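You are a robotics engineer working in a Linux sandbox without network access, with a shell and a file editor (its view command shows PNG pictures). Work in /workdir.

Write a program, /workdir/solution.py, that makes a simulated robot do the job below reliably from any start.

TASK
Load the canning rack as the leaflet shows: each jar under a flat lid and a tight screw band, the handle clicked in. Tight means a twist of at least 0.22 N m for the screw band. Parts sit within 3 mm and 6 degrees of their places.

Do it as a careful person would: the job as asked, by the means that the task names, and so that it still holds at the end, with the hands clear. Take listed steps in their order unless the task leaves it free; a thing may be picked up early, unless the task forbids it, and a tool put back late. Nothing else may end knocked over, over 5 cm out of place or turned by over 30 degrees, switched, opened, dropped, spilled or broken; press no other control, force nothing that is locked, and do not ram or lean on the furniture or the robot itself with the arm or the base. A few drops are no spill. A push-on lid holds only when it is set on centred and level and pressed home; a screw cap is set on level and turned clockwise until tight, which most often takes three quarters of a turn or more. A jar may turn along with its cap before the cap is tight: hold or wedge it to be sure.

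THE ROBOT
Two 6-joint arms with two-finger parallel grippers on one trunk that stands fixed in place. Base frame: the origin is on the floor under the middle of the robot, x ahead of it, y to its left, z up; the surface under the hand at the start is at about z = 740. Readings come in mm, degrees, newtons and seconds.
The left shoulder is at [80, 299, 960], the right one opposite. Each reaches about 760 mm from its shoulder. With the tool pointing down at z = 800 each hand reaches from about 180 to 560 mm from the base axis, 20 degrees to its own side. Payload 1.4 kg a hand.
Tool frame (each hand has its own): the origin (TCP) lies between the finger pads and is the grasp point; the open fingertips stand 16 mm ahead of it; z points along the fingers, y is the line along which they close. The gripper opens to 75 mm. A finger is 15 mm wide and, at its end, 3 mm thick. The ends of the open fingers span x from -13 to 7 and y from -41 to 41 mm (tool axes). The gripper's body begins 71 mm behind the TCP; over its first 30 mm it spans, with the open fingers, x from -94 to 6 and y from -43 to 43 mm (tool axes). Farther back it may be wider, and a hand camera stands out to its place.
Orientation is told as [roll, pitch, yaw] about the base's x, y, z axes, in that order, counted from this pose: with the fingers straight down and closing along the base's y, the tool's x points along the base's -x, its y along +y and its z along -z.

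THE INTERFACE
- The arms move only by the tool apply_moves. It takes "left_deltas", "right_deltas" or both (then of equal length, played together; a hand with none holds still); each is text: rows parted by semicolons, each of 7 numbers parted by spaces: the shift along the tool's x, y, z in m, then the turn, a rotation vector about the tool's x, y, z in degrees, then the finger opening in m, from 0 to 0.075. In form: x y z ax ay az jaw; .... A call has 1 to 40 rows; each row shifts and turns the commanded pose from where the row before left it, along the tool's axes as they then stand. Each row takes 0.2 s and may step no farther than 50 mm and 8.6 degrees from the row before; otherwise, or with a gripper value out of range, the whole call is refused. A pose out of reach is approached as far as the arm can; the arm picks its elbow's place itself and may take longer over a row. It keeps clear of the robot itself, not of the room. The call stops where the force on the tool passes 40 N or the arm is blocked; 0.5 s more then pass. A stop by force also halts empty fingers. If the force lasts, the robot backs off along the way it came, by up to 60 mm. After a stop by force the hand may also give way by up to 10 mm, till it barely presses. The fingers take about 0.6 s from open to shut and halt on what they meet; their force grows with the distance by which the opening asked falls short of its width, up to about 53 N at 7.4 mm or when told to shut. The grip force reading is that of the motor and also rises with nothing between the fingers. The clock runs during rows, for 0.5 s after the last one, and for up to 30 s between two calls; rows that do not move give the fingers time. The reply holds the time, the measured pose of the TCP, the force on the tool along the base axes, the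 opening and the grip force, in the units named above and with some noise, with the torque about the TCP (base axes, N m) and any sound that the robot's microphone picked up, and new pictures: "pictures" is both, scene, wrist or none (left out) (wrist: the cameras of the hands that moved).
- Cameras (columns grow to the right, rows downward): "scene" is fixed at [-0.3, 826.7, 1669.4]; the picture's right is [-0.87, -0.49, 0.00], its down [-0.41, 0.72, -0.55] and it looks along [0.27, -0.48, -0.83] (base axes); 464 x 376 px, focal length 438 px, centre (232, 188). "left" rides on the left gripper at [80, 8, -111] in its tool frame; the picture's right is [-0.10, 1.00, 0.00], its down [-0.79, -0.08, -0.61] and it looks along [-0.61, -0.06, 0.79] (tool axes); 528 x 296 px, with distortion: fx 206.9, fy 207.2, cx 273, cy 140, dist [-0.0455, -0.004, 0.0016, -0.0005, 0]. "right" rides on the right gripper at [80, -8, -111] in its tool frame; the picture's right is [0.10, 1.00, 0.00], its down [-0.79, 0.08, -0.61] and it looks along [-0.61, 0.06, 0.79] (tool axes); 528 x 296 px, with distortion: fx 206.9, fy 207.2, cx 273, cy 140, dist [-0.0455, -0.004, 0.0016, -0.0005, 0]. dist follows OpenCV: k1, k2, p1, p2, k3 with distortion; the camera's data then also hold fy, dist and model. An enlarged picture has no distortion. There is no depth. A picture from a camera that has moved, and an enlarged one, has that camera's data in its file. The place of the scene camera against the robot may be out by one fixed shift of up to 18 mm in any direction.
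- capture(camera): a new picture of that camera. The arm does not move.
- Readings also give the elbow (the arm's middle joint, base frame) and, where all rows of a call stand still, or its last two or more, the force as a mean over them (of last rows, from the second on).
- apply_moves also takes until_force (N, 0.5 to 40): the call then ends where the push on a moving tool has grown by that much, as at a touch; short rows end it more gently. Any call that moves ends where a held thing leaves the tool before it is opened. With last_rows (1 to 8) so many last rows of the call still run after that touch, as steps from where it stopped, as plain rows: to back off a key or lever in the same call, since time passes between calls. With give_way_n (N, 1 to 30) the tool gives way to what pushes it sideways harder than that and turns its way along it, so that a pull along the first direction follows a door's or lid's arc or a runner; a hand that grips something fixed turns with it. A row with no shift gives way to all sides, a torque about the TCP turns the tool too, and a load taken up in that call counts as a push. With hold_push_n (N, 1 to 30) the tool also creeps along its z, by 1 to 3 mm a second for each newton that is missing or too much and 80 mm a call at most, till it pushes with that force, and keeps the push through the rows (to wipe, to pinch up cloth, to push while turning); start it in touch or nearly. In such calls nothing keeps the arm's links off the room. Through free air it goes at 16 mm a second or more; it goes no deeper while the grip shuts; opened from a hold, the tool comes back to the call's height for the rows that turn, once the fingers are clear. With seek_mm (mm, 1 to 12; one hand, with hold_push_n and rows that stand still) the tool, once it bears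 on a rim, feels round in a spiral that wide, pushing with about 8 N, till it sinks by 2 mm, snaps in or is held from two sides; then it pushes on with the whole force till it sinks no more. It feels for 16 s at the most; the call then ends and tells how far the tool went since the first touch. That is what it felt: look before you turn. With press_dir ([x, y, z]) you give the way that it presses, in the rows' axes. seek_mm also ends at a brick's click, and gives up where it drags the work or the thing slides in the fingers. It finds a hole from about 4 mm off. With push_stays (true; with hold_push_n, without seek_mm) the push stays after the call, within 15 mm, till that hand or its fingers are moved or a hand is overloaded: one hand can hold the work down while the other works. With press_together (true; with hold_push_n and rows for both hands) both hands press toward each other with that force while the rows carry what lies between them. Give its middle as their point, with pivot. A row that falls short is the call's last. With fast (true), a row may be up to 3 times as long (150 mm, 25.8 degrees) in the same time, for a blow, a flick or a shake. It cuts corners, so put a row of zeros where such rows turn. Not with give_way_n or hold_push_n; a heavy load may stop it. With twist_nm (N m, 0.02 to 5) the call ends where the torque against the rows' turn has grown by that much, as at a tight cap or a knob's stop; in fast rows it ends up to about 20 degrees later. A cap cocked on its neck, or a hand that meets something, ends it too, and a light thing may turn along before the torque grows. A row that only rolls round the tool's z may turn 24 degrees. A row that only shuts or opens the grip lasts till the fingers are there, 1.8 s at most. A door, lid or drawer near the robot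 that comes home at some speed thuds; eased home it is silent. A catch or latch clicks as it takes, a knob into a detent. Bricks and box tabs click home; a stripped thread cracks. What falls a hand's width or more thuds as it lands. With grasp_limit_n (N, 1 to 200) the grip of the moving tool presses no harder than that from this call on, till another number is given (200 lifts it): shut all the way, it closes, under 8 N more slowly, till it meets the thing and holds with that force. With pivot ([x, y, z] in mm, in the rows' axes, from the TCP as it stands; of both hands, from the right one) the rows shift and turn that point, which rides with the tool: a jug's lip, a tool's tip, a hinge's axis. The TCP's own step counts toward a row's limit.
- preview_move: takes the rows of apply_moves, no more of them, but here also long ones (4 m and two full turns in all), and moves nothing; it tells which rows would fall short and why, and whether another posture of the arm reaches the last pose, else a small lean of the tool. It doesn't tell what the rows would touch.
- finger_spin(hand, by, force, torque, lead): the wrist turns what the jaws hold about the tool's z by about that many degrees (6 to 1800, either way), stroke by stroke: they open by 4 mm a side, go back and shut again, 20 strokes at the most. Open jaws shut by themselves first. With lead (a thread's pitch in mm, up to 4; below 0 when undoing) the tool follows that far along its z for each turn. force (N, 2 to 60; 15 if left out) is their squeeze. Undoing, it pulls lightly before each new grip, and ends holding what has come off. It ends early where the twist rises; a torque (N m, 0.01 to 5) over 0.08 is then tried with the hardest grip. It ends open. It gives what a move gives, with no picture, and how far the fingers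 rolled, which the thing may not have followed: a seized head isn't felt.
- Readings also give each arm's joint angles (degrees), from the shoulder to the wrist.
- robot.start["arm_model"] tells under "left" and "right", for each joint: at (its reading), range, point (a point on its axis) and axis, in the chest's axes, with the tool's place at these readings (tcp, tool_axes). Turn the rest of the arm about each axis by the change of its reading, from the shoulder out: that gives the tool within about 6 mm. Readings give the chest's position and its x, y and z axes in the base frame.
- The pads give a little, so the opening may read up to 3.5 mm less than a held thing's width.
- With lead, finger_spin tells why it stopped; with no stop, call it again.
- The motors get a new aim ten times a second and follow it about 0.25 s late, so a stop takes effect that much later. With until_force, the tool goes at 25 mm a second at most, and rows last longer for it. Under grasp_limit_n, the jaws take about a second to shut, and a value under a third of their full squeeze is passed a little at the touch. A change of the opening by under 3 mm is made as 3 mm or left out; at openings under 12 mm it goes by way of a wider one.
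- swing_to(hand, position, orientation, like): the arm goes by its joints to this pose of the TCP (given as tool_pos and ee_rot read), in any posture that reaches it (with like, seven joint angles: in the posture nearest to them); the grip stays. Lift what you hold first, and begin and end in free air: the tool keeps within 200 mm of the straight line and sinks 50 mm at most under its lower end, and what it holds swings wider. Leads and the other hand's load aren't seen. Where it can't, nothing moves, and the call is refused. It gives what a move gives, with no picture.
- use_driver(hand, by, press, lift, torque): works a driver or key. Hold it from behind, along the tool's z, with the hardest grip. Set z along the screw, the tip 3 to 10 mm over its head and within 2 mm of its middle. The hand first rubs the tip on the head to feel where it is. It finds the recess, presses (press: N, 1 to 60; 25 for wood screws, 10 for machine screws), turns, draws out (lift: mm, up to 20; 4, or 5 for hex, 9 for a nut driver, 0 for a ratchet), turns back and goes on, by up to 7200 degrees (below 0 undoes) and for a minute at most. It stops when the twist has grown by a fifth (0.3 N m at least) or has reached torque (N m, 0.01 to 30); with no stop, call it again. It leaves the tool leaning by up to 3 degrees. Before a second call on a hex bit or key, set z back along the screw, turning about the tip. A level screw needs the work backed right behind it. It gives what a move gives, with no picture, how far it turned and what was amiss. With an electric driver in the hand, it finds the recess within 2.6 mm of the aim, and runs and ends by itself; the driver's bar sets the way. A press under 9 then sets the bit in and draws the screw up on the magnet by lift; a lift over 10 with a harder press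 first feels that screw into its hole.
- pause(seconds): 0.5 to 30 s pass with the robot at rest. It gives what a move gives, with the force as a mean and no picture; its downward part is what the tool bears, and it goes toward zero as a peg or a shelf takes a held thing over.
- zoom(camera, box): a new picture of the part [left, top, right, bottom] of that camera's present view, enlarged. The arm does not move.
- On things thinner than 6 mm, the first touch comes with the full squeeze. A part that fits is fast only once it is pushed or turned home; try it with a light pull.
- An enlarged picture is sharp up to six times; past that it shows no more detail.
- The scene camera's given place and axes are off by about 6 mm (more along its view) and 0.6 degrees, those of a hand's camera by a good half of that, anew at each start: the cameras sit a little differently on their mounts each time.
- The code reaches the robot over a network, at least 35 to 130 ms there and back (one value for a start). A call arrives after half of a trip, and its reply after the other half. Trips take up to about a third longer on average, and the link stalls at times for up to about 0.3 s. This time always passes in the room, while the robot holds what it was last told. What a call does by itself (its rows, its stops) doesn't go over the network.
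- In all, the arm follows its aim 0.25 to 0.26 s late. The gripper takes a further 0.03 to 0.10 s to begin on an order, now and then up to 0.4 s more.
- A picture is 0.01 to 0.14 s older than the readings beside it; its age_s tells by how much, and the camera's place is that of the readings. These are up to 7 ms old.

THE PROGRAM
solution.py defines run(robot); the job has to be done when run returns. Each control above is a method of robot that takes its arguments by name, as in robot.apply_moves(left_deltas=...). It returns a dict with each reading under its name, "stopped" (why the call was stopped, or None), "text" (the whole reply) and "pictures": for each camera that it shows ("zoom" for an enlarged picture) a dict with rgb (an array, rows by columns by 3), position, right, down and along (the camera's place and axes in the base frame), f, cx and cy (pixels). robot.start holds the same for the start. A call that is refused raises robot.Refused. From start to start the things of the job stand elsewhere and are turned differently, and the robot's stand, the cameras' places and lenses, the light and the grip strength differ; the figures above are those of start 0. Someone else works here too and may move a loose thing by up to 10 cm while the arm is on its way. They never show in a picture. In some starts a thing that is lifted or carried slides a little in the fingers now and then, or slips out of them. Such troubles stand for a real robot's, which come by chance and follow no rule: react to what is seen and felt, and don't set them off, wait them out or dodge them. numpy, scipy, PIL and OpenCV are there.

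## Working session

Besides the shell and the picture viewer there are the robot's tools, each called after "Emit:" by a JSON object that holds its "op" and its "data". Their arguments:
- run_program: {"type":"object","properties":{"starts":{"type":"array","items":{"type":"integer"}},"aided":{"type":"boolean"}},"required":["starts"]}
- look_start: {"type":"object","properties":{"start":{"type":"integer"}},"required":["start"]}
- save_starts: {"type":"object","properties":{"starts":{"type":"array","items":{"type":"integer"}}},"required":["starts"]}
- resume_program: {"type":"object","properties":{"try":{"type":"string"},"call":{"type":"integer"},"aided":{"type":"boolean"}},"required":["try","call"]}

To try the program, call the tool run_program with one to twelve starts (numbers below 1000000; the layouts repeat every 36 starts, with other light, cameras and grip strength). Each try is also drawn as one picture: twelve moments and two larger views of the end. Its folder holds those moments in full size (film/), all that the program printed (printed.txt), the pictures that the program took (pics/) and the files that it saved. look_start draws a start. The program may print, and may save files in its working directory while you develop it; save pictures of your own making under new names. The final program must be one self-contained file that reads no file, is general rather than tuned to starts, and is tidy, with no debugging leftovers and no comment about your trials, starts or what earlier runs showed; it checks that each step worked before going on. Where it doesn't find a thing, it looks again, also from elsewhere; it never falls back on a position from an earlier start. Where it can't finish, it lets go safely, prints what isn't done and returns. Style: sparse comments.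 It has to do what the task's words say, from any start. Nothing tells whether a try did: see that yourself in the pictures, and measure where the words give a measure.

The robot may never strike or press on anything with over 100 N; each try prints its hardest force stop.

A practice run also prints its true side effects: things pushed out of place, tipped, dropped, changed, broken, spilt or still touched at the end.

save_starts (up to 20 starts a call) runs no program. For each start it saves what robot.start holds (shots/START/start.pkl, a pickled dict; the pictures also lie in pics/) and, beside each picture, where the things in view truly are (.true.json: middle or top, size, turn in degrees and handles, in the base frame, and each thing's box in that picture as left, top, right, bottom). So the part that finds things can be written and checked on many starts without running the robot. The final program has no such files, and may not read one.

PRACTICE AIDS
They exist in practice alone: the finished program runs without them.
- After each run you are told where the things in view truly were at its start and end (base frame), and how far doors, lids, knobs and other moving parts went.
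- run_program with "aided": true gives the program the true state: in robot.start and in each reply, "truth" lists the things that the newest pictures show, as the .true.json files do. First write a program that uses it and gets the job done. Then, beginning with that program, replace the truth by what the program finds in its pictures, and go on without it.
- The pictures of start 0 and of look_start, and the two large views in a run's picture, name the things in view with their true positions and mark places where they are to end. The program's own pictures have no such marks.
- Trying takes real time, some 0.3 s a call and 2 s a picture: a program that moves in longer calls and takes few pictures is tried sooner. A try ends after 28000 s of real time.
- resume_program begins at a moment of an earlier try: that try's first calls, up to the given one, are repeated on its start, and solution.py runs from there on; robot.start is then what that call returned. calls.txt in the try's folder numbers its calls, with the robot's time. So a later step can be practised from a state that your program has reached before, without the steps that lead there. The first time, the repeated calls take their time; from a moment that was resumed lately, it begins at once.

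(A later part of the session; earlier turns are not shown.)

```bash
cd /workdir/runs; for s in 6 9 12 17; do echo "#### $s"; grep -v -E "travel|scan|things|cal |width|prepare|over ring|in ring" 020_start$s/notes.txt | sed -e 's/(jar (/j(/; s/band ([0-9 -]*) rel [-0-9.]* //; s/rack ([0-9 -]*))//' | cut -c1-150; done
```

```text
#### 6
44 64s == load_jar 4
47 72s locate jar [469.5 623.5 826.6] 0.89 0.00 True
49 74s locate jar [469.2 623.5 827.8] 0.88 0.00 True
49 74s pick jar [469.2 623.5 827.8] (5.00 38.31 15)
52 79s at [-0.3 -0.4 2.2]
56 88s hold [-5.3 0.0 -11.7] [-4.7 0.1 -11.9] 0.91 [-1.00 -0.06 0.00]
57 88s track 13 [0.53 -0.97 0.02] 746.47
63 98s down [-0.31 -0.43 0.86]
66 101s locate jar [467.1 99.5 819.5] 0.94 0.00 True
66 101s == load_lid 4
68 105s locate lid [404.8 -204.7 772.9] 0.94 1.65 True
68 105s pick lid [404.8 -204.7 772.9] (20.00 -55.38 30)
77 116s at [0.23 0.00 -0.19]
81 122s hold [1.2 -0.0 12.4] [2.2 0.0 10.8] 1.02 [-1.19 0.13 0.01]
81 122s target jar [466.7 99.2 819.8] [0.90 -0.58 -0.67] 0.86 [0.00 -0.00 0.00]
87 131s lid at 5.42 [0.6 -0.5 2.5]
90 134s locate lid [464.6 98.4 822.1] 0.98 0.15 True
90 134s lid off ([-2.2 -0.8 2.3] 0.15)
90 134s == load_band 4
92 138s locate band [487.0 -191.9 765.4] 0.58 3.89 True
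94 141s locate band [487.1 -201.2 764.7] 1.00 0.36 True
94 141s pick band [487.1 -201.2 764.7] (28.00 -49.04 38)
102 151s at [-1.3 1.8 -1.8]
106 159s hold [-4.7 0.0 7.7] [-6.0 -0.0 7.9] 0.97 [-0.32 0.61 -0.00]
106 159s target lid [465.5 98.5 822.2] [-0.35 -1.31 -0.65] 0.99 [-0.23 0.14 0.00]
109 163s band at [-0.3 -1.3 2.9]
117 173s band at [1.1 0.1 3.2]
118 178s stroke 145.00 [1.2 -1.6 7.2] [0.14 0.08 0.08]
120 180s strokes 5 190.00
122 186s locate band [458.7 92.8 828.9] 0.73 30.18 True
122 186s band height 3.13
123 188s regrip [-0.55 0.28 1.03]
125 195s stroke 190.00 [11.0 10.4 2.1] [-0.11 -0.08 0.13]
129 204s locate band [469.9 99.4 812.9] 0.48 14.17 False
132 210s track 20 [-0.68 0.86 -0.02] 747.06
134 213s review 4 3 2
134 213s EXC the band does not show on its jar
134 213s == handle
136 217s locate handle [550.7 398.0 909.6] 0.68
136 217s pick handle [550.7 398.0 909.6] (5.00 11.26 15)
139 222s at [-0.4 0.5 3.0]
141 224s tilt 15 [-4.4 -0.0 -7.6] [-0.27 0.00 -0.96]
143 228s track 12 [1.45 -0.10 -0.17] 748.02
144 228s socket [4.3 -4.6 0.0] 0.03
146 230s socket [4.8 -4.4 0.0] 0.14
146 230s rod [-0.20 0.83 0.00] 0.73
155 240s land [0.00 0.00 0.00] [-2.5 1.6 -2.2] (-0.30 -0.30 -0.10)
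157 242s    wiggle [-3.2 2.1 -4.0] (0.00 0.40 6.00)
165 252s land [0.00 0.00 0.00] [-0.2 -1.2 -3.0] (0.30 -0.40 0.60)
167 254s    wiggle [0.4 -0.2 -16.6] (1.50 -0.30 -0.40)
168 !! apply_moves None ['heard: snap']
168 255s push 8 [-1.8 1.4 -27.1] (3.40 -1.20 7.30) 0 1.38
169 256s push 14 [3.0 0.5 -27.0] (3.00 -0.90 15.70) 0 0.35
170 258s push 20 [0.1 1.1 -28.5] (-1.30 0.20 24.50) 0 0.68
171 259s push 26 [-1.5 1.5 -32.4] (0.30 -1.00 28.30) 0 1.03
172 261s push 31 [1.9 0.3 -32.2] (1.50 -1.70 31.50) 0 0.21
173 262s eased [2.9 0.2 -27.7]
176 266s locate handle [478.8 184.4 907.2] 0.72
177 266s track 14 [-0.34 0.33 0.15] 746.61
177 266s end
#### 9
44 64s == load_jar 2
47 74s locate jar [516.7 662.5 825.4] 0.92 0.00 True
49 76s locate jar [518.0 664.0 824.9] 0.93 0.00 True
49 76s pick jar [518.0 664.0 824.9] (20.00 38.44 30)
54 83s at [0.56 0.73 -0.37]
58 90s hold [-11.7 -0.0 -11.3] [-9.6 -0.1 -12.7] 0.68 [0.01 0.57 0.00]
59 90s track 7 [-0.59 0.69 -0.14] 748.00
63 98s down [2.5 -0.5 -1.0]
66 101s locate jar [366.7 301.1 819.8] 0.93 0.00 True
66 101s == load_lid 2
68 105s locate lid [387.3 -152.6 771.4] 0.97 2.31 True
70 107s locate lid [387.5 -153.9 772.2] 0.97 0.50 True
70 107s pick lid [387.5 -153.9 772.2] (16.24 -54.13 20)
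73 111s at [-1.07 0.26 0.52]
77 118s hold [1.1 0.0 9.7] [-0.4 -0.1 11.2] 1.01 [0.04 -0.46 0.00]
77 118s target jar [368.1 301.2 817.7] [3.8 -0.7 -4.3] 0.92 [0.00 0.00 0.00]
82 125s lid at 5.84 [-0.21 -0.64 -0.80]
85 128s locate lid [366.9 301.5 822.0] 0.91 0.94 True
85 128s lid off ([-1.1 0.3 4.4] 0.94)
85 128s == load_band 2
87 132s locate band [559.6 -71.9 763.1] 0.98 0.38 True
87 132s pick band [559.6 -71.9 763.1] (28.00 -35.77 38)
90 136s at [0.5 -0.1 1.7]
94 144s hold [1.7 0.0 9.6] [-0.9 0.1 9.6] 1.03 [-0.95 0.02 0.01]
94 144s target lid [367.2 301.6 822.3] [2.9 -0.2 -2.1] 0.90 [-0.53 0.41 0.00]
102 154s band at [0.5 -0.5 3.2]
103 159s stroke 145.00 [0.2 -9.1 6.3] [0.01 0.09 0.07]
105 161s strokes 5 190.00
107 167s locate band [368.1 290.9 832.5] 0.85 12.21 True
107 167s band height 5.16
108 168s regrip [0.76 0.50 1.35]
110 176s stroke 190.00 [-3.6 20.7 3.5] [0.02 -0.35 0.14]
114 185s locate band [364.2 293.0 843.4] 0.42 19.47 True
117 191s track 24 [0.60 -0.58 0.01] 747.06
119 193s review 2 3 3
119 193s EXC the band does not show on its jar
119 193s == handle
121 196s locate handle [580.1 477.0 904.1] 0.00
125 201s locate handle [559.8 460.5 904.2] 0.71
127 203s locate handle [569.7 463.5 909.0] 0.46
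129 204s locate handle [569.5 463.5 911.7] 0.69
129 204s pick handle [569.5 463.5 911.7] (15.00 17.79 25)
132 209s at [-1.0 -1.1 -2.4]
134 212s tilt 25 [-11.4 0.0 -10.1] [-0.42 0.00 -0.91]
136 215s track 13 [-1.11 -0.78 -0.08] 746.02
137 215s socket [1.0 4.9 -0.0] 0.11
139 217s socket [0.21 -0.02 -0.00] 0.32
139 217s rod [-4.9 1.0 -0.0] 0.92
148 227s land [0.00 0.00 0.00] [0.8 0.4 -3.4] (-0.10 1.10 0.20)
150 228s    wiggle [-0.1 0.8 -13.1] (1.00 -1.00 1.10)
151 !! apply_moves None ['heard: snap']
151 230s push 8 [-0.7 0.7 -22.0] (2.60 -1.20 7.00) 0 0.30
152 231s push 14 [2.8 0.3 -20.8] (0.10 -1.00 16.90) 0 0.98
153 233s push 20 [3.1 0.8 -21.9] (-2.60 -0.40 23.60) 0 0.25
154 234s push 26 [1.4 2.3 -24.4] (-2.10 1.10 30.20) 0 0.19
155 235s push 31 [2.8 2.4 -24.0] (-1.70 -0.10 33.70) 0 0.54
156 237s eased [6.3 1.3 -22.4]
159 240s locate handle [439.2 256.7 906.3] 0.67
160 240s track 11 [1.31 0.56 0.12] 746.07
160 240s end
#### 12
1 !! swing_to None ['head pan, tilt: [13.4, 58.6]']
2 !! swing_to None ['head pan, tilt: [13.4, 58.6]']
3 !! apply_moves None ['head pan, tilt: [13.4, 58.6]']
4 !! apply_moves None ['head pan, tilt: [13.4, 58.6]']
7 !! apply_moves None ['head pan, tilt: [13.4, 58.6]']
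9 !! apply_moves None ['head pan, tilt: [13.4, 58.6]']
11 !! apply_moves None ['head pan, tilt: [13.4, 58.6]']
13 !! apply_moves None ['head pan, tilt: [13.4, 58.6]']
15 !! apply_moves None ['head pan, tilt: [13.4, 58.6]']
17 !! apply_moves None ['head pan, tilt: [13.4, 58.6]']
19 !! apply_moves None ['head pan, tilt: [13.4, 58.6]']
21 !! apply_moves None ['head pan, tilt: [13.4, 58.6]']
23 !! apply_moves None ['head pan, tilt: [13.4, 58.6]']
25 !! apply_moves None ['head pan, tilt: [13.4, 58.6]']
26 !! apply_moves None ['head pan, tilt: [13.4, 58.6]']
30 !! apply_moves None ['head pan, tilt: [13.4, 58.6]']
33 !! apply_moves None ['head pan, tilt: [13.4, 58.6]']
36 !! apply_moves None ['head pan, tilt: [13.4, 58.6]']
39 !! apply_moves None ['head pan, tilt: [13.4, 58.6]']
42 !! apply_moves None ['head pan, tilt: [13.4, 58.6]']
44 66s == load_jar 1
45 !! apply_moves None ['head pan, tilt: [13.4, 58.6]']
46 !! apply_moves None ['head pan, tilt: [13.4, 58.6]']
47 76s locate jar [483.0 599.5 827.3] 0.94 0.00 True
47 76s pick jar [483.0 599.5 827.3] (5.00 34.96 15)
48 !! apply_moves None ['head pan, tilt: [13.4, 58.6]']
49 !! apply_moves None ['head pan, tilt: [13.4, 58.6]']
49 79s at [1.11 -0.71 -0.09]
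50 !! apply_moves None ['head pan, tilt: [13.4, 58.6]']
51 !! apply_moves None ['head pan, tilt: [13.4, 58.6]']
52 !! apply_moves stopped in row 8 (left hand): the held thing left the tool; the commanded pose is now the measured one ['head pan, tilt: [13.4, 58.6
53 !! swing_to None ['head pan, tilt: [13.4, 58.6]']
53 86s EXC the left arm stopped: stopped in row 8 (left hand): the held thing left the tool; the commanded pose is now the measured one
54 !! apply_moves None ['head pan, tilt: [13.4, 58.6]']
55 !! apply_moves None ['head pan, tilt: [13.4, 58.6]']
55 88s == handle
56 !! apply_moves None ['head pan, tilt: [13.4, 58.6]']
57 91s locate handle [618.5 426.8 911.3] 0.60
57 91s pick handle [618.5 426.8 911.3] (20.00 12.59 30)
58 !! apply_moves None ['head pan, tilt: [13.4, 58.6]']
59 !! apply_moves None ['head pan, tilt: [13.4, 58.6]']
59 94s at [-0.84 -0.59 -0.48]
60 !! apply_moves None ['head pan, tilt: [13.4, 58.6]']
61 !! apply_moves None ['head pan, tilt: [13.4, 58.6]']
61 97s tilt 30 [-11.3 -0.0 -7.7] [-0.50 0.00 -0.87]
62 !! apply_moves None ['head pan, tilt: [13.4, 58.6]']
63 100s track 9 [-0.05 0.19 -0.18] 747.18
64 100s socket [4.0 4.1 -0.0] 0.00
65 !! apply_moves None ['head pan, tilt: [13.4, 58.6]']
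66 103s socket [-4.0 -4.0 0.0] 0.00
66 103s rod [0.52 0.80 0.00] 1.03
68 !! apply_moves None ['head pan, tilt: [13.4, 58.6]']
69 !! apply_moves None ['head pan, tilt: [13.4, 58.6]']
70 !! apply_moves None ['head pan, tilt: [13.4, 58.6]']
71 !! apply_moves None ['head pan, tilt: [13.4, 58.6]']
72 !! apply_moves None ['head pan, tilt: [13.4, 58.6]']
73 !! apply_moves None ['head pan, tilt: [13.4, 58.6]']
73 111s land [0.00 0.00 0.00] [-0.9 -0.4 -2.4] (-0.50 0.50 2.10)
75 !! apply_moves None ['head pan, tilt: [13.4, 58.6]']
75 113s    wiggle [-0.0 -0.4 -2.5] (-1.40 0.40 7.20)
76 !! apply_moves None ['head pan, tilt: [13.4, 58.6]']
77 !! apply_moves None ['head pan, tilt: [13.4, 58.6]']
78 !! apply_moves None ['head pan, tilt: [13.4, 58.6]']
79 !! apply_moves None ['head pan, tilt: [13.4, 58.6]']
80 !! apply_moves None ['head pan, tilt: [13.4, 58.6]']
81 !! apply_moves None ['head pan, tilt: [13.4, 58.6]']
82 !! apply_moves None ['head pan, tilt: [13.4, 58.6]']
83 !! apply_moves None ['head pan, tilt: [13.4, 58.6]']
83 123s land [0.00 0.00 0.00] [0.3 -0.8 -4.4] (0.30 -0.10 1.40)
85 !! apply_moves None ['head pan, tilt: [13.4, 58.6]']
85 125s    wiggle [-10.4 3.6 -19.9] (1.10 0.00 0.90)
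86 !! apply_moves None ['head pan, tilt: [13.4, 58.6]']
86 126s push 8 [-1.9 1.2 -24.9] (1.90 -1.20 8.40) 0 1.01
87 !! apply_moves None ['head pan, tilt: [13.4, 58.6]', 'heard: snap']
87 128s push 14 [6.4 -1.4 -25.8] (-0.40 0.10 17.20) 0 1.30
88 !! apply_moves None ['head pan, tilt: [13.4, 58.6]']
88 129s push 20 [-2.2 1.2 -31.4] (-2.80 1.30 24.20) 0 1.12
89 !! apply_moves None ['head pan, tilt: [13.4, 58.6]']
89 131s push 26 [4.0 -0.0 -31.8] (0.00 0.20 27.80) 0 0.92
90 !! apply_moves stopped in row 4 (left hand): the arm was blocked; the commanded pose is now the measured one ['head pan, tilt: [13.4, 58.6]', 'stop
91 !! swing_to None ['head pan, tilt: [13.4, 58.6]', 'stops so far: 1']
91 133s EXC the left arm stopped: stopped in row 4 (left hand): the arm was blocked; the commanded pose is now the measured one
91 133s end
#### 17
1 !! swing_to None ['head pan, tilt: [23.9, 64.5]']
2 !! swing_to None ['head pan, tilt: [23.9, 64.5]']
3 !! apply_moves None ['head pan, tilt: [23.9, 64.5]']
4 !! apply_moves None ['head pan, tilt: [23.9, 64.5]']
7 !! apply_moves None ['head pan, tilt: [23.9, 64.5]']
9 !! apply_moves None ['head pan, tilt: [23.9, 64.5]']
11 !! apply_moves None ['head pan, tilt: [23.9, 64.5]']
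13 !! apply_moves None ['head pan, tilt: [23.9, 64.5]']
15 !! apply_moves None ['head pan, tilt: [23.9, 64.5]']
17 !! apply_moves None ['head pan, tilt: [23.9, 64.5]']
19 !! apply_moves None ['head pan, tilt: [23.9, 64.5]']
21 !! apply_moves None ['head pan, tilt: [23.9, 64.5]']
23 !! apply_moves None ['head pan, tilt: [23.9, 64.5]']
25 !! apply_moves None ['head pan, tilt: [23.9, 64.5]']
26 !! apply_moves None ['head pan, tilt: [23.9, 64.5]']
30 !! apply_moves None ['head pan, tilt: [23.9, 64.5]']
33 !! apply_moves None ['head pan, tilt: [23.9, 64.5]']
36 !! apply_moves None ['head pan, tilt: [23.9, 64.5]']
39 !! apply_moves None ['head pan, tilt: [23.9, 64.5]']
42 !! apply_moves None ['head pan, tilt: [23.9, 64.5]']
44 63s == load_jar 3
45 !! apply_moves None ['head pan, tilt: [23.9, 64.5]']
46 !! apply_moves None ['head pan, tilt: [23.9, 64.5]']
47 73s locate jar [383.5 726.1 824.8] 0.81 0.00 True
48 !! apply_moves None ['head pan, tilt: [23.9, 64.5]']
49 74s locate jar [384.2 726.2 824.8] 0.92 0.00 True
49 74s pick jar [384.2 726.2 824.8] (5.00 52.80 15)
50 !! apply_moves None ['head pan, tilt: [23.9, 64.5]']
51 !! apply_moves None ['head pan, tilt: [23.9, 64.5]']
52 !! apply_moves None ['head pan, tilt: [23.9, 64.5]']
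53 !! apply_moves None ['head pan, tilt: [23.9, 64.5]']
53 80s at [0.57 -0.42 0.17]
54 !! apply_moves None ['head pan, tilt: [23.9, 64.5]']
55 !! apply_moves None ['head pan, tilt: [23.9, 64.5]']
56 !! apply_moves None ['head pan, tilt: [23.9, 64.5]']
57 88s hold [-5.5 0.0 -13.2] [-5.1 -0.2 -13.7] 0.86 [-0.67 0.54 0.00]
58 88s track 14 [-0.29 -1.16 0.03] 746.31
59 !! apply_moves None ['head pan, tilt: [23.9, 64.5]']
60 !! apply_moves None ['head pan, tilt: [23.9, 64.5]']
61 !! apply_moves None ['head pan, tilt: [23.9, 64.5]']
62 !! apply_moves None ['head pan, tilt: [23.9, 64.5]']
63 !! apply_moves None ['head pan, tilt: [23.9, 64.5]']
64 !! apply_moves None ['head pan, tilt: [23.9, 64.5]']
65 !! apply_moves None ['head pan, tilt: [23.9, 64.5]']
66 !! apply_moves None ['head pan, tilt: [23.9, 64.5]']
66 100s down [-0.54 0.08 0.64]
67 !! apply_moves None ['head pan, tilt: [23.9, 64.5]']
68 !! apply_moves None ['head pan, tilt: [23.9, 64.5]']
69 103s locate jar [323.1 235.0 818.6] 0.94 0.00 True
69 103s == load_lid 3
70 !! apply_moves None ['head pan, tilt: [23.9, 64.5]']
71 106s locate lid [321.7 -103.5 772.3] 1.00 0.75 True
71 106s pick lid [321.7 -103.5 772.3] (0.00 -56.45 10)
72 !! apply_moves None ['head pan, tilt: [23.9, 64.5]']
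73 !! apply_moves None ['head pan, tilt: [23.9, 64.5]']
74 !! apply_moves None ['head pan, tilt: [23.9, 64.5]']
74 110s at [0.43 -0.47 0.43]
75 !! apply_moves None ['head pan, tilt: [23.9, 64.5]']
76 !! apply_moves None ['head pan, tilt: [23.9, 64.5]']
77 !! apply_moves None ['head pan, tilt: [23.9, 64.5]']
78 117s hold [1.3 0.0 12.4] [1.2 -0.2 13.6] 1.02 [-0.22 0.27 0.00]
78 117s target jar [323.9 234.3 817.5] [1.5 -0.6 -2.8] 0.95 [0.00 0.00 0.00]
79 !! apply_moves None ['head pan, tilt: [23.9, 64.5]']
80 !! apply_moves None ['head pan, tilt: [23.9, 64.5]']
81 !! apply_moves None ['head pan, tilt: [23.9, 64.5]']
82 !! apply_moves None ['head pan, tilt: [23.9, 64.5]']
83 !! apply_moves None ['head pan, tilt: [23.9, 64.5]']
83 124s lid at 2.49 [2.8 -0.4 4.5]
84 !! apply_moves None ['head pan, tilt: [23.9, 64.5]']
85 !! apply_moves None ['head pan, tilt: [23.9, 64.5]']
86 !! apply_moves None ['head pan, tilt: [23.9, 64.5]']
87 !! apply_moves None ['head pan, tilt: [23.9, 64.5]']
87 129s lid at 2.49 [0.27 -0.53 1.38]
88 !! apply_moves None ['head pan, tilt: [23.9, 64.5]']
89 !! apply_moves None ['head pan, tilt: [23.9, 64.5]']
90 132s locate lid [324.1 237.5 821.0] 0.92 1.00 True
90 132s lid off ([0.2 3.2 3.5] 1.00)
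90 132s == load_band 3
91 !! apply_moves None ['head pan, tilt: [23.9, 64.5]']
92 136s locate band [607.4 -49.1 753.0] 0.00 0.00 False
93 !! apply_moves None ['head pan, tilt: [23.9, 64.5]']
95 !! apply_moves None ['head pan, tilt: [23.9, 64.5]']
96 143s locate band [605.8 -52.1 753.6] 1.00 0.32 True
96 143s pick band [605.8 -52.1 753.6] (36.93 -17.88 44)
97 !! apply_moves None ['head pan, tilt: [23.9, 64.5]']
98 !! apply_moves None ['head pan, tilt: [23.9, 64.5]']
99 !! apply_moves None ['head pan, tilt: [23.9, 64.5]']
100 !! apply_moves None ['head pan, tilt: [23.9, 64.5]']
101 !! apply_moves None ['head pan, tilt: [23.9, 64.5]']
102 !! apply_moves None ['head pan, tilt: [23.9, 64.5]']
103 !! apply_moves None ['head pan, tilt: [23.9, 64.5]']
103 152s at [-1.03 0.58 -1.37]
104 !! apply_moves None ['head pan, tilt: [23.9, 64.5]']
105 !! apply_moves None ['head pan, tilt: [23.9, 64.5]']
106 !! apply_moves None ['head pan, tilt: [23.9, 64.5]']
107 159s hold [-4.9 -0.0 9.0] [-6.2 -0.1 11.4] 0.79 [0.82 1.25 -0.00]
107 159s target lid [323.3 237.2 822.7] [1.0 2.3 -0.0] 1.00 [-0.33 0.01 0.00]
108 !! apply_moves None ['head pan, tilt: [23.9, 64.5]']
109 !! apply_moves None ['head pan, tilt: [23.9, 64.5]']
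110 !! apply_moves None ['head pan, tilt: [23.9, 64.5]']
111 !! apply_moves None ['head pan, tilt: [23.9, 64.5]']
112 !! apply_moves None ['head pan, tilt: [23.9, 64.5]']
113 !! apply_moves None ['head pan, tilt: [23.9, 64.5]']
114 !! apply_moves None ['head pan, tilt: [23.9, 64.5]']
115 !! apply_moves None ['head pan, tilt: [23.9, 64.5]']
115 169s band at [0.8 -0.5 3.5]
116 !! apply_moves None ["left hand out of reach, approached as far as the arm can: row 1 (row 1: the arm would meet the robot's body; short by 14.0 m
117 !! swing_to None ['head pan, tilt: [23.9, 64.5]']
117 171s stroke 10.00 [0.6 -0.5 7.7] [-0.11 0.09 -0.04]
118 !! apply_moves None ['head pan, tilt: [23.9, 64.5]']
119 !! apply_moves None ['head pan, tilt: [23.9, 64.5]']
119 173s strokes 5 190.00
120 !! apply_moves None ['head pan, tilt: [23.9, 64.5]']
121 176s locate band [325.9 236.1 833.6] 0.96 10.09 True
121 176s band height 7.97
122 !! apply_moves None ['head pan, tilt: [23.9, 64.5]']
122 177s regrip [0.1 0.7 1.6]
123 !! apply_moves None ['head pan, tilt: [23.9, 64.5]']
124 !! apply_moves None ['head pan, tilt: [23.9, 64.5]']
124 185s stroke 190.00 [-3.9 -2.6 1.3] [0.05 0.15 0.06]
125 !! apply_moves None ['head pan, tilt: [23.9, 64.5]']
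126 !! apply_moves None ['head pan, tilt: [23.9, 64.5]']
127 !! apply_moves None ['head pan, tilt: [23.9, 64.5]']
128 193s locate band [322.2 233.9 829.5] 0.83 0.40 True
128 193s band height 3.88
129 !! apply_moves None ['head pan, tilt: [23.9, 64.5]']
130 !! apply_moves None ['head pan, tilt: [23.9, 64.5]']
131 !! apply_moves None ['head pan, tilt: [23.9, 64.5]']
131 197s regrip [0.44 0.59 0.48]
132 !! apply_moves None ['head pan, tilt: [23.9, 64.5]']
133 !! apply_moves None ['head pan, tilt: [23.9, 64.5]']
133 205s stroke 190.00 [2.1 -0.4 0.2] [-0.06 -0.30 0.04]
134 !! apply_moves None ['head pan, tilt: [23.9, 64.5]']
135 !! apply_moves None ['head pan, tilt: [23.9, 64.5]']
136 !! apply_moves None ['head pan, tilt: [23.9, 64.5]']
137 213s locate band [322.2 233.5 827.7] 0.85 0.13 True
137 213s band height 2.04
137 213s regrip [-0.76 -0.64 -0.44]
138 !! apply_moves None ['head pan, tilt: [23.9, 64.5]']
139 !! apply_moves None ['head pan, tilt: [23.9, 64.5]']
139 220s stroke 190.00 [1.5 0.6 0.4] [-0.03 -0.04 0.10]
140 !! apply_moves None ['head pan, tilt: [23.9, 64.5]']
141 !! apply_moves None ['head pan, tilt: [23.9, 64.5]']
142 !! apply_moves None ['head pan, tilt: [23.9, 64.5]']
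143 228s locate band [321.9 233.3 825.3] 0.84 0.05 True
143 228s band height -0.32
143 228s wedge plan 5 1 80.00
144 !! apply_moves None ['head pan, tilt: [23.9, 64.5]']
144 231s regrip [0.31 0.76 0.26]
145 !! apply_moves None ['head pan, tilt: [23.9, 64.5]']
146 233s before j(322 234 784 -22 0) 
147 !! apply_moves None ['head pan, tilt: [23.9, 64.5]']
148 !! apply_moves None ['head pan, tilt: [23.9, 64.5]']
149 236s wedge -14.00 12.50 0.36 [-0.49 -0.03 0.40] (0.70 1.70 9.50) j(323 232 788 -30 13) 
150 !! apply_moves None ['head pan, tilt: [23.9, 64.5]']
151 237s wedge -18.00 13.59 0.43 [-0.62 -0.04 0.47] (1.50 1.30 10.10) j(324 231 788 -32 14) 
152 !! apply_moves None ['head pan, tilt: [23.9, 64.5]']
153 239s wedge -22.00 14.18 0.38 [-0.83 -0.01 0.41] (2.30 3.20 10.40) j(325 230 788 -35 14) 
154 !! apply_moves None ['head pan, tilt: [23.9, 64.5]']
155 240s wedge -26.00 14.63 0.42 [-0.92 0.03 0.45] (1.40 1.70 9.60) j(326 229 788 -39 14) 
156 !! apply_moves None ['head pan, tilt: [23.9, 64.5]']
157 241s wedge -30.00 15.12 0.42 [-0.93 0.07 0.44] (1.70 1.20 10.10) j(327 227 789 -42 14) 
158 !! apply_moves None ['head pan, tilt: [23.9, 64.5]']
159 242s wedge -34.00 15.62 0.46 [-0.99 0.07 0.45] (2.10 1.50 9.80) j(328 226 789 -45 15) 
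160 !! apply_moves None ['head pan, tilt: [23.9, 64.5]']
161 !! apply_moves None ['head pan, tilt: [23.9, 64.5]']
162 !! apply_moves None ['head pan, tilt: [23.9, 64.5]']
163 247s after j(327 232 784 -65 0) 
164 !! apply_moves None ['head pan, tilt: [23.9, 64.5]']
165 249s locate band [326.5 231.8 824.7] 0.97 0.37 True
165 249s tight ([4.1 -3.2 -0.9] 0.37)
165 249s == handle
166 !! apply_moves None ['head pan, tilt: [23.9, 64.5]']
167 252s locate handle [504.9 502.8 904.6] 0.16
168 !! apply_moves None ['head pan, tilt: [23.9, 64.5]']
170 !! apply_moves None ['head pan, tilt: [23.9, 64.5]']
171 257s locate handle [519.9 510.6 908.8] 0.50
171 257s pick handle [519.9 510.6 908.8] (10.00 24.64 20)
172 !! apply_moves None ['head pan, tilt: [23.9, 64.5]']
173 !! apply_moves None ['head pan, tilt: [23.9, 64.5]']
174 !! apply_moves None ['head pan, tilt: [23.9, 64.5]']
175 !! apply_moves None ['head pan, tilt: [23.9, 64.5]']
175 263s at [-0.1 -0.6 -1.5]
176 !! apply_moves None ['head pan, tilt: [23.9, 64.5]']
177 !! apply_moves None ['head pan, tilt: [23.9, 64.5]']
177 266s tilt 20 [-7.1 0.0 -11.1] [-0.34 0.00 -0.94]
178 !! apply_moves None ['head pan, tilt: [23.9, 64.5]']
179 269s track 2 [2.9 4.3 -3.6] 746.89
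180 269s socket [-0.9 -2.5 -0.0] 0.14
181 !! apply_moves None ['head pan, tilt: [23.9, 64.5]']
182 271s socket [3.5 -6.2 0.0] 0.25
182 271s rod [-3.4 -0.2 -0.0] 0.94
184 !! apply_moves None ['head pan, tilt: [23.9, 64.5]']
185 !! apply_moves None ['head pan, tilt: [23.9, 64.5]']
186 !! apply_moves None ['head pan, tilt: [23.9, 64.5]']
187 !! apply_moves None ['head pan, tilt: [23.9, 64.5]']
188 !! apply_moves None ['head pan, tilt: [23.9, 64.5]']
189 !! apply_moves None ['head pan, tilt: [23.9, 64.5]']
190 !! apply_moves None ['head pan, tilt: [23.9, 64.5]']
191 !! apply_moves None ['head pan, tilt: [23.9, 64.5]']
191 281s land [0.00 0.00 0.00] [-1.4 0.6 -3.3] (0.00 -0.80 -0.40)
193 !! apply_moves None ['head pan, tilt: [23.9, 64.5]']
193 283s    wiggle [-16.0 -0.6 -15.2] (0.10 0.00 0.00)
194 !! apply_moves None ['head pan, tilt: [23.9, 64.5]']
194 284s push 8 [-26.2 -1.7 -25.0] (1.50 0.60 8.60) 0 1.80
195 !! apply_moves None ['head pan, tilt: [23.9, 64.5]']
195 286s push 14 [-21.0 -2.6 -24.1] (0.10 0.00 19.10) 0 1.03
196 !! apply_moves None ['head pan, tilt: [23.9, 64.5]']
196 287s push 20 [-20.1 -3.1 -27.2] (-1.10 0.80 22.60) 0 0.50
197 !! apply_moves None ['head pan, tilt: [23.9, 64.5]']
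197 288s push 26 [6.3 -4.2 -30.2] (2.10 1.40 23.10) 0 3.94
198 !! apply_moves None ['head pan, tilt: [23.9, 64.5]']
198 290s push 31 [61.0 -6.7 -41.7] (6.60 1.70 17.30) 0 7.50
199 !! apply_moves None ['head pan, tilt: [23.9, 64.5]']
199 291s eased [61.1 -5.4 -42.3]
200 !! apply_moves None ['head pan, tilt: [23.9, 64.5]']
201 !! apply_moves None ['head pan, tilt: [23.9, 64.5]']
202 295s locate handle [432.5 272.9 889.4] 0.01
203 295s track 2 [5.6 1.4 -1.2] 746.56
203 295s end
```

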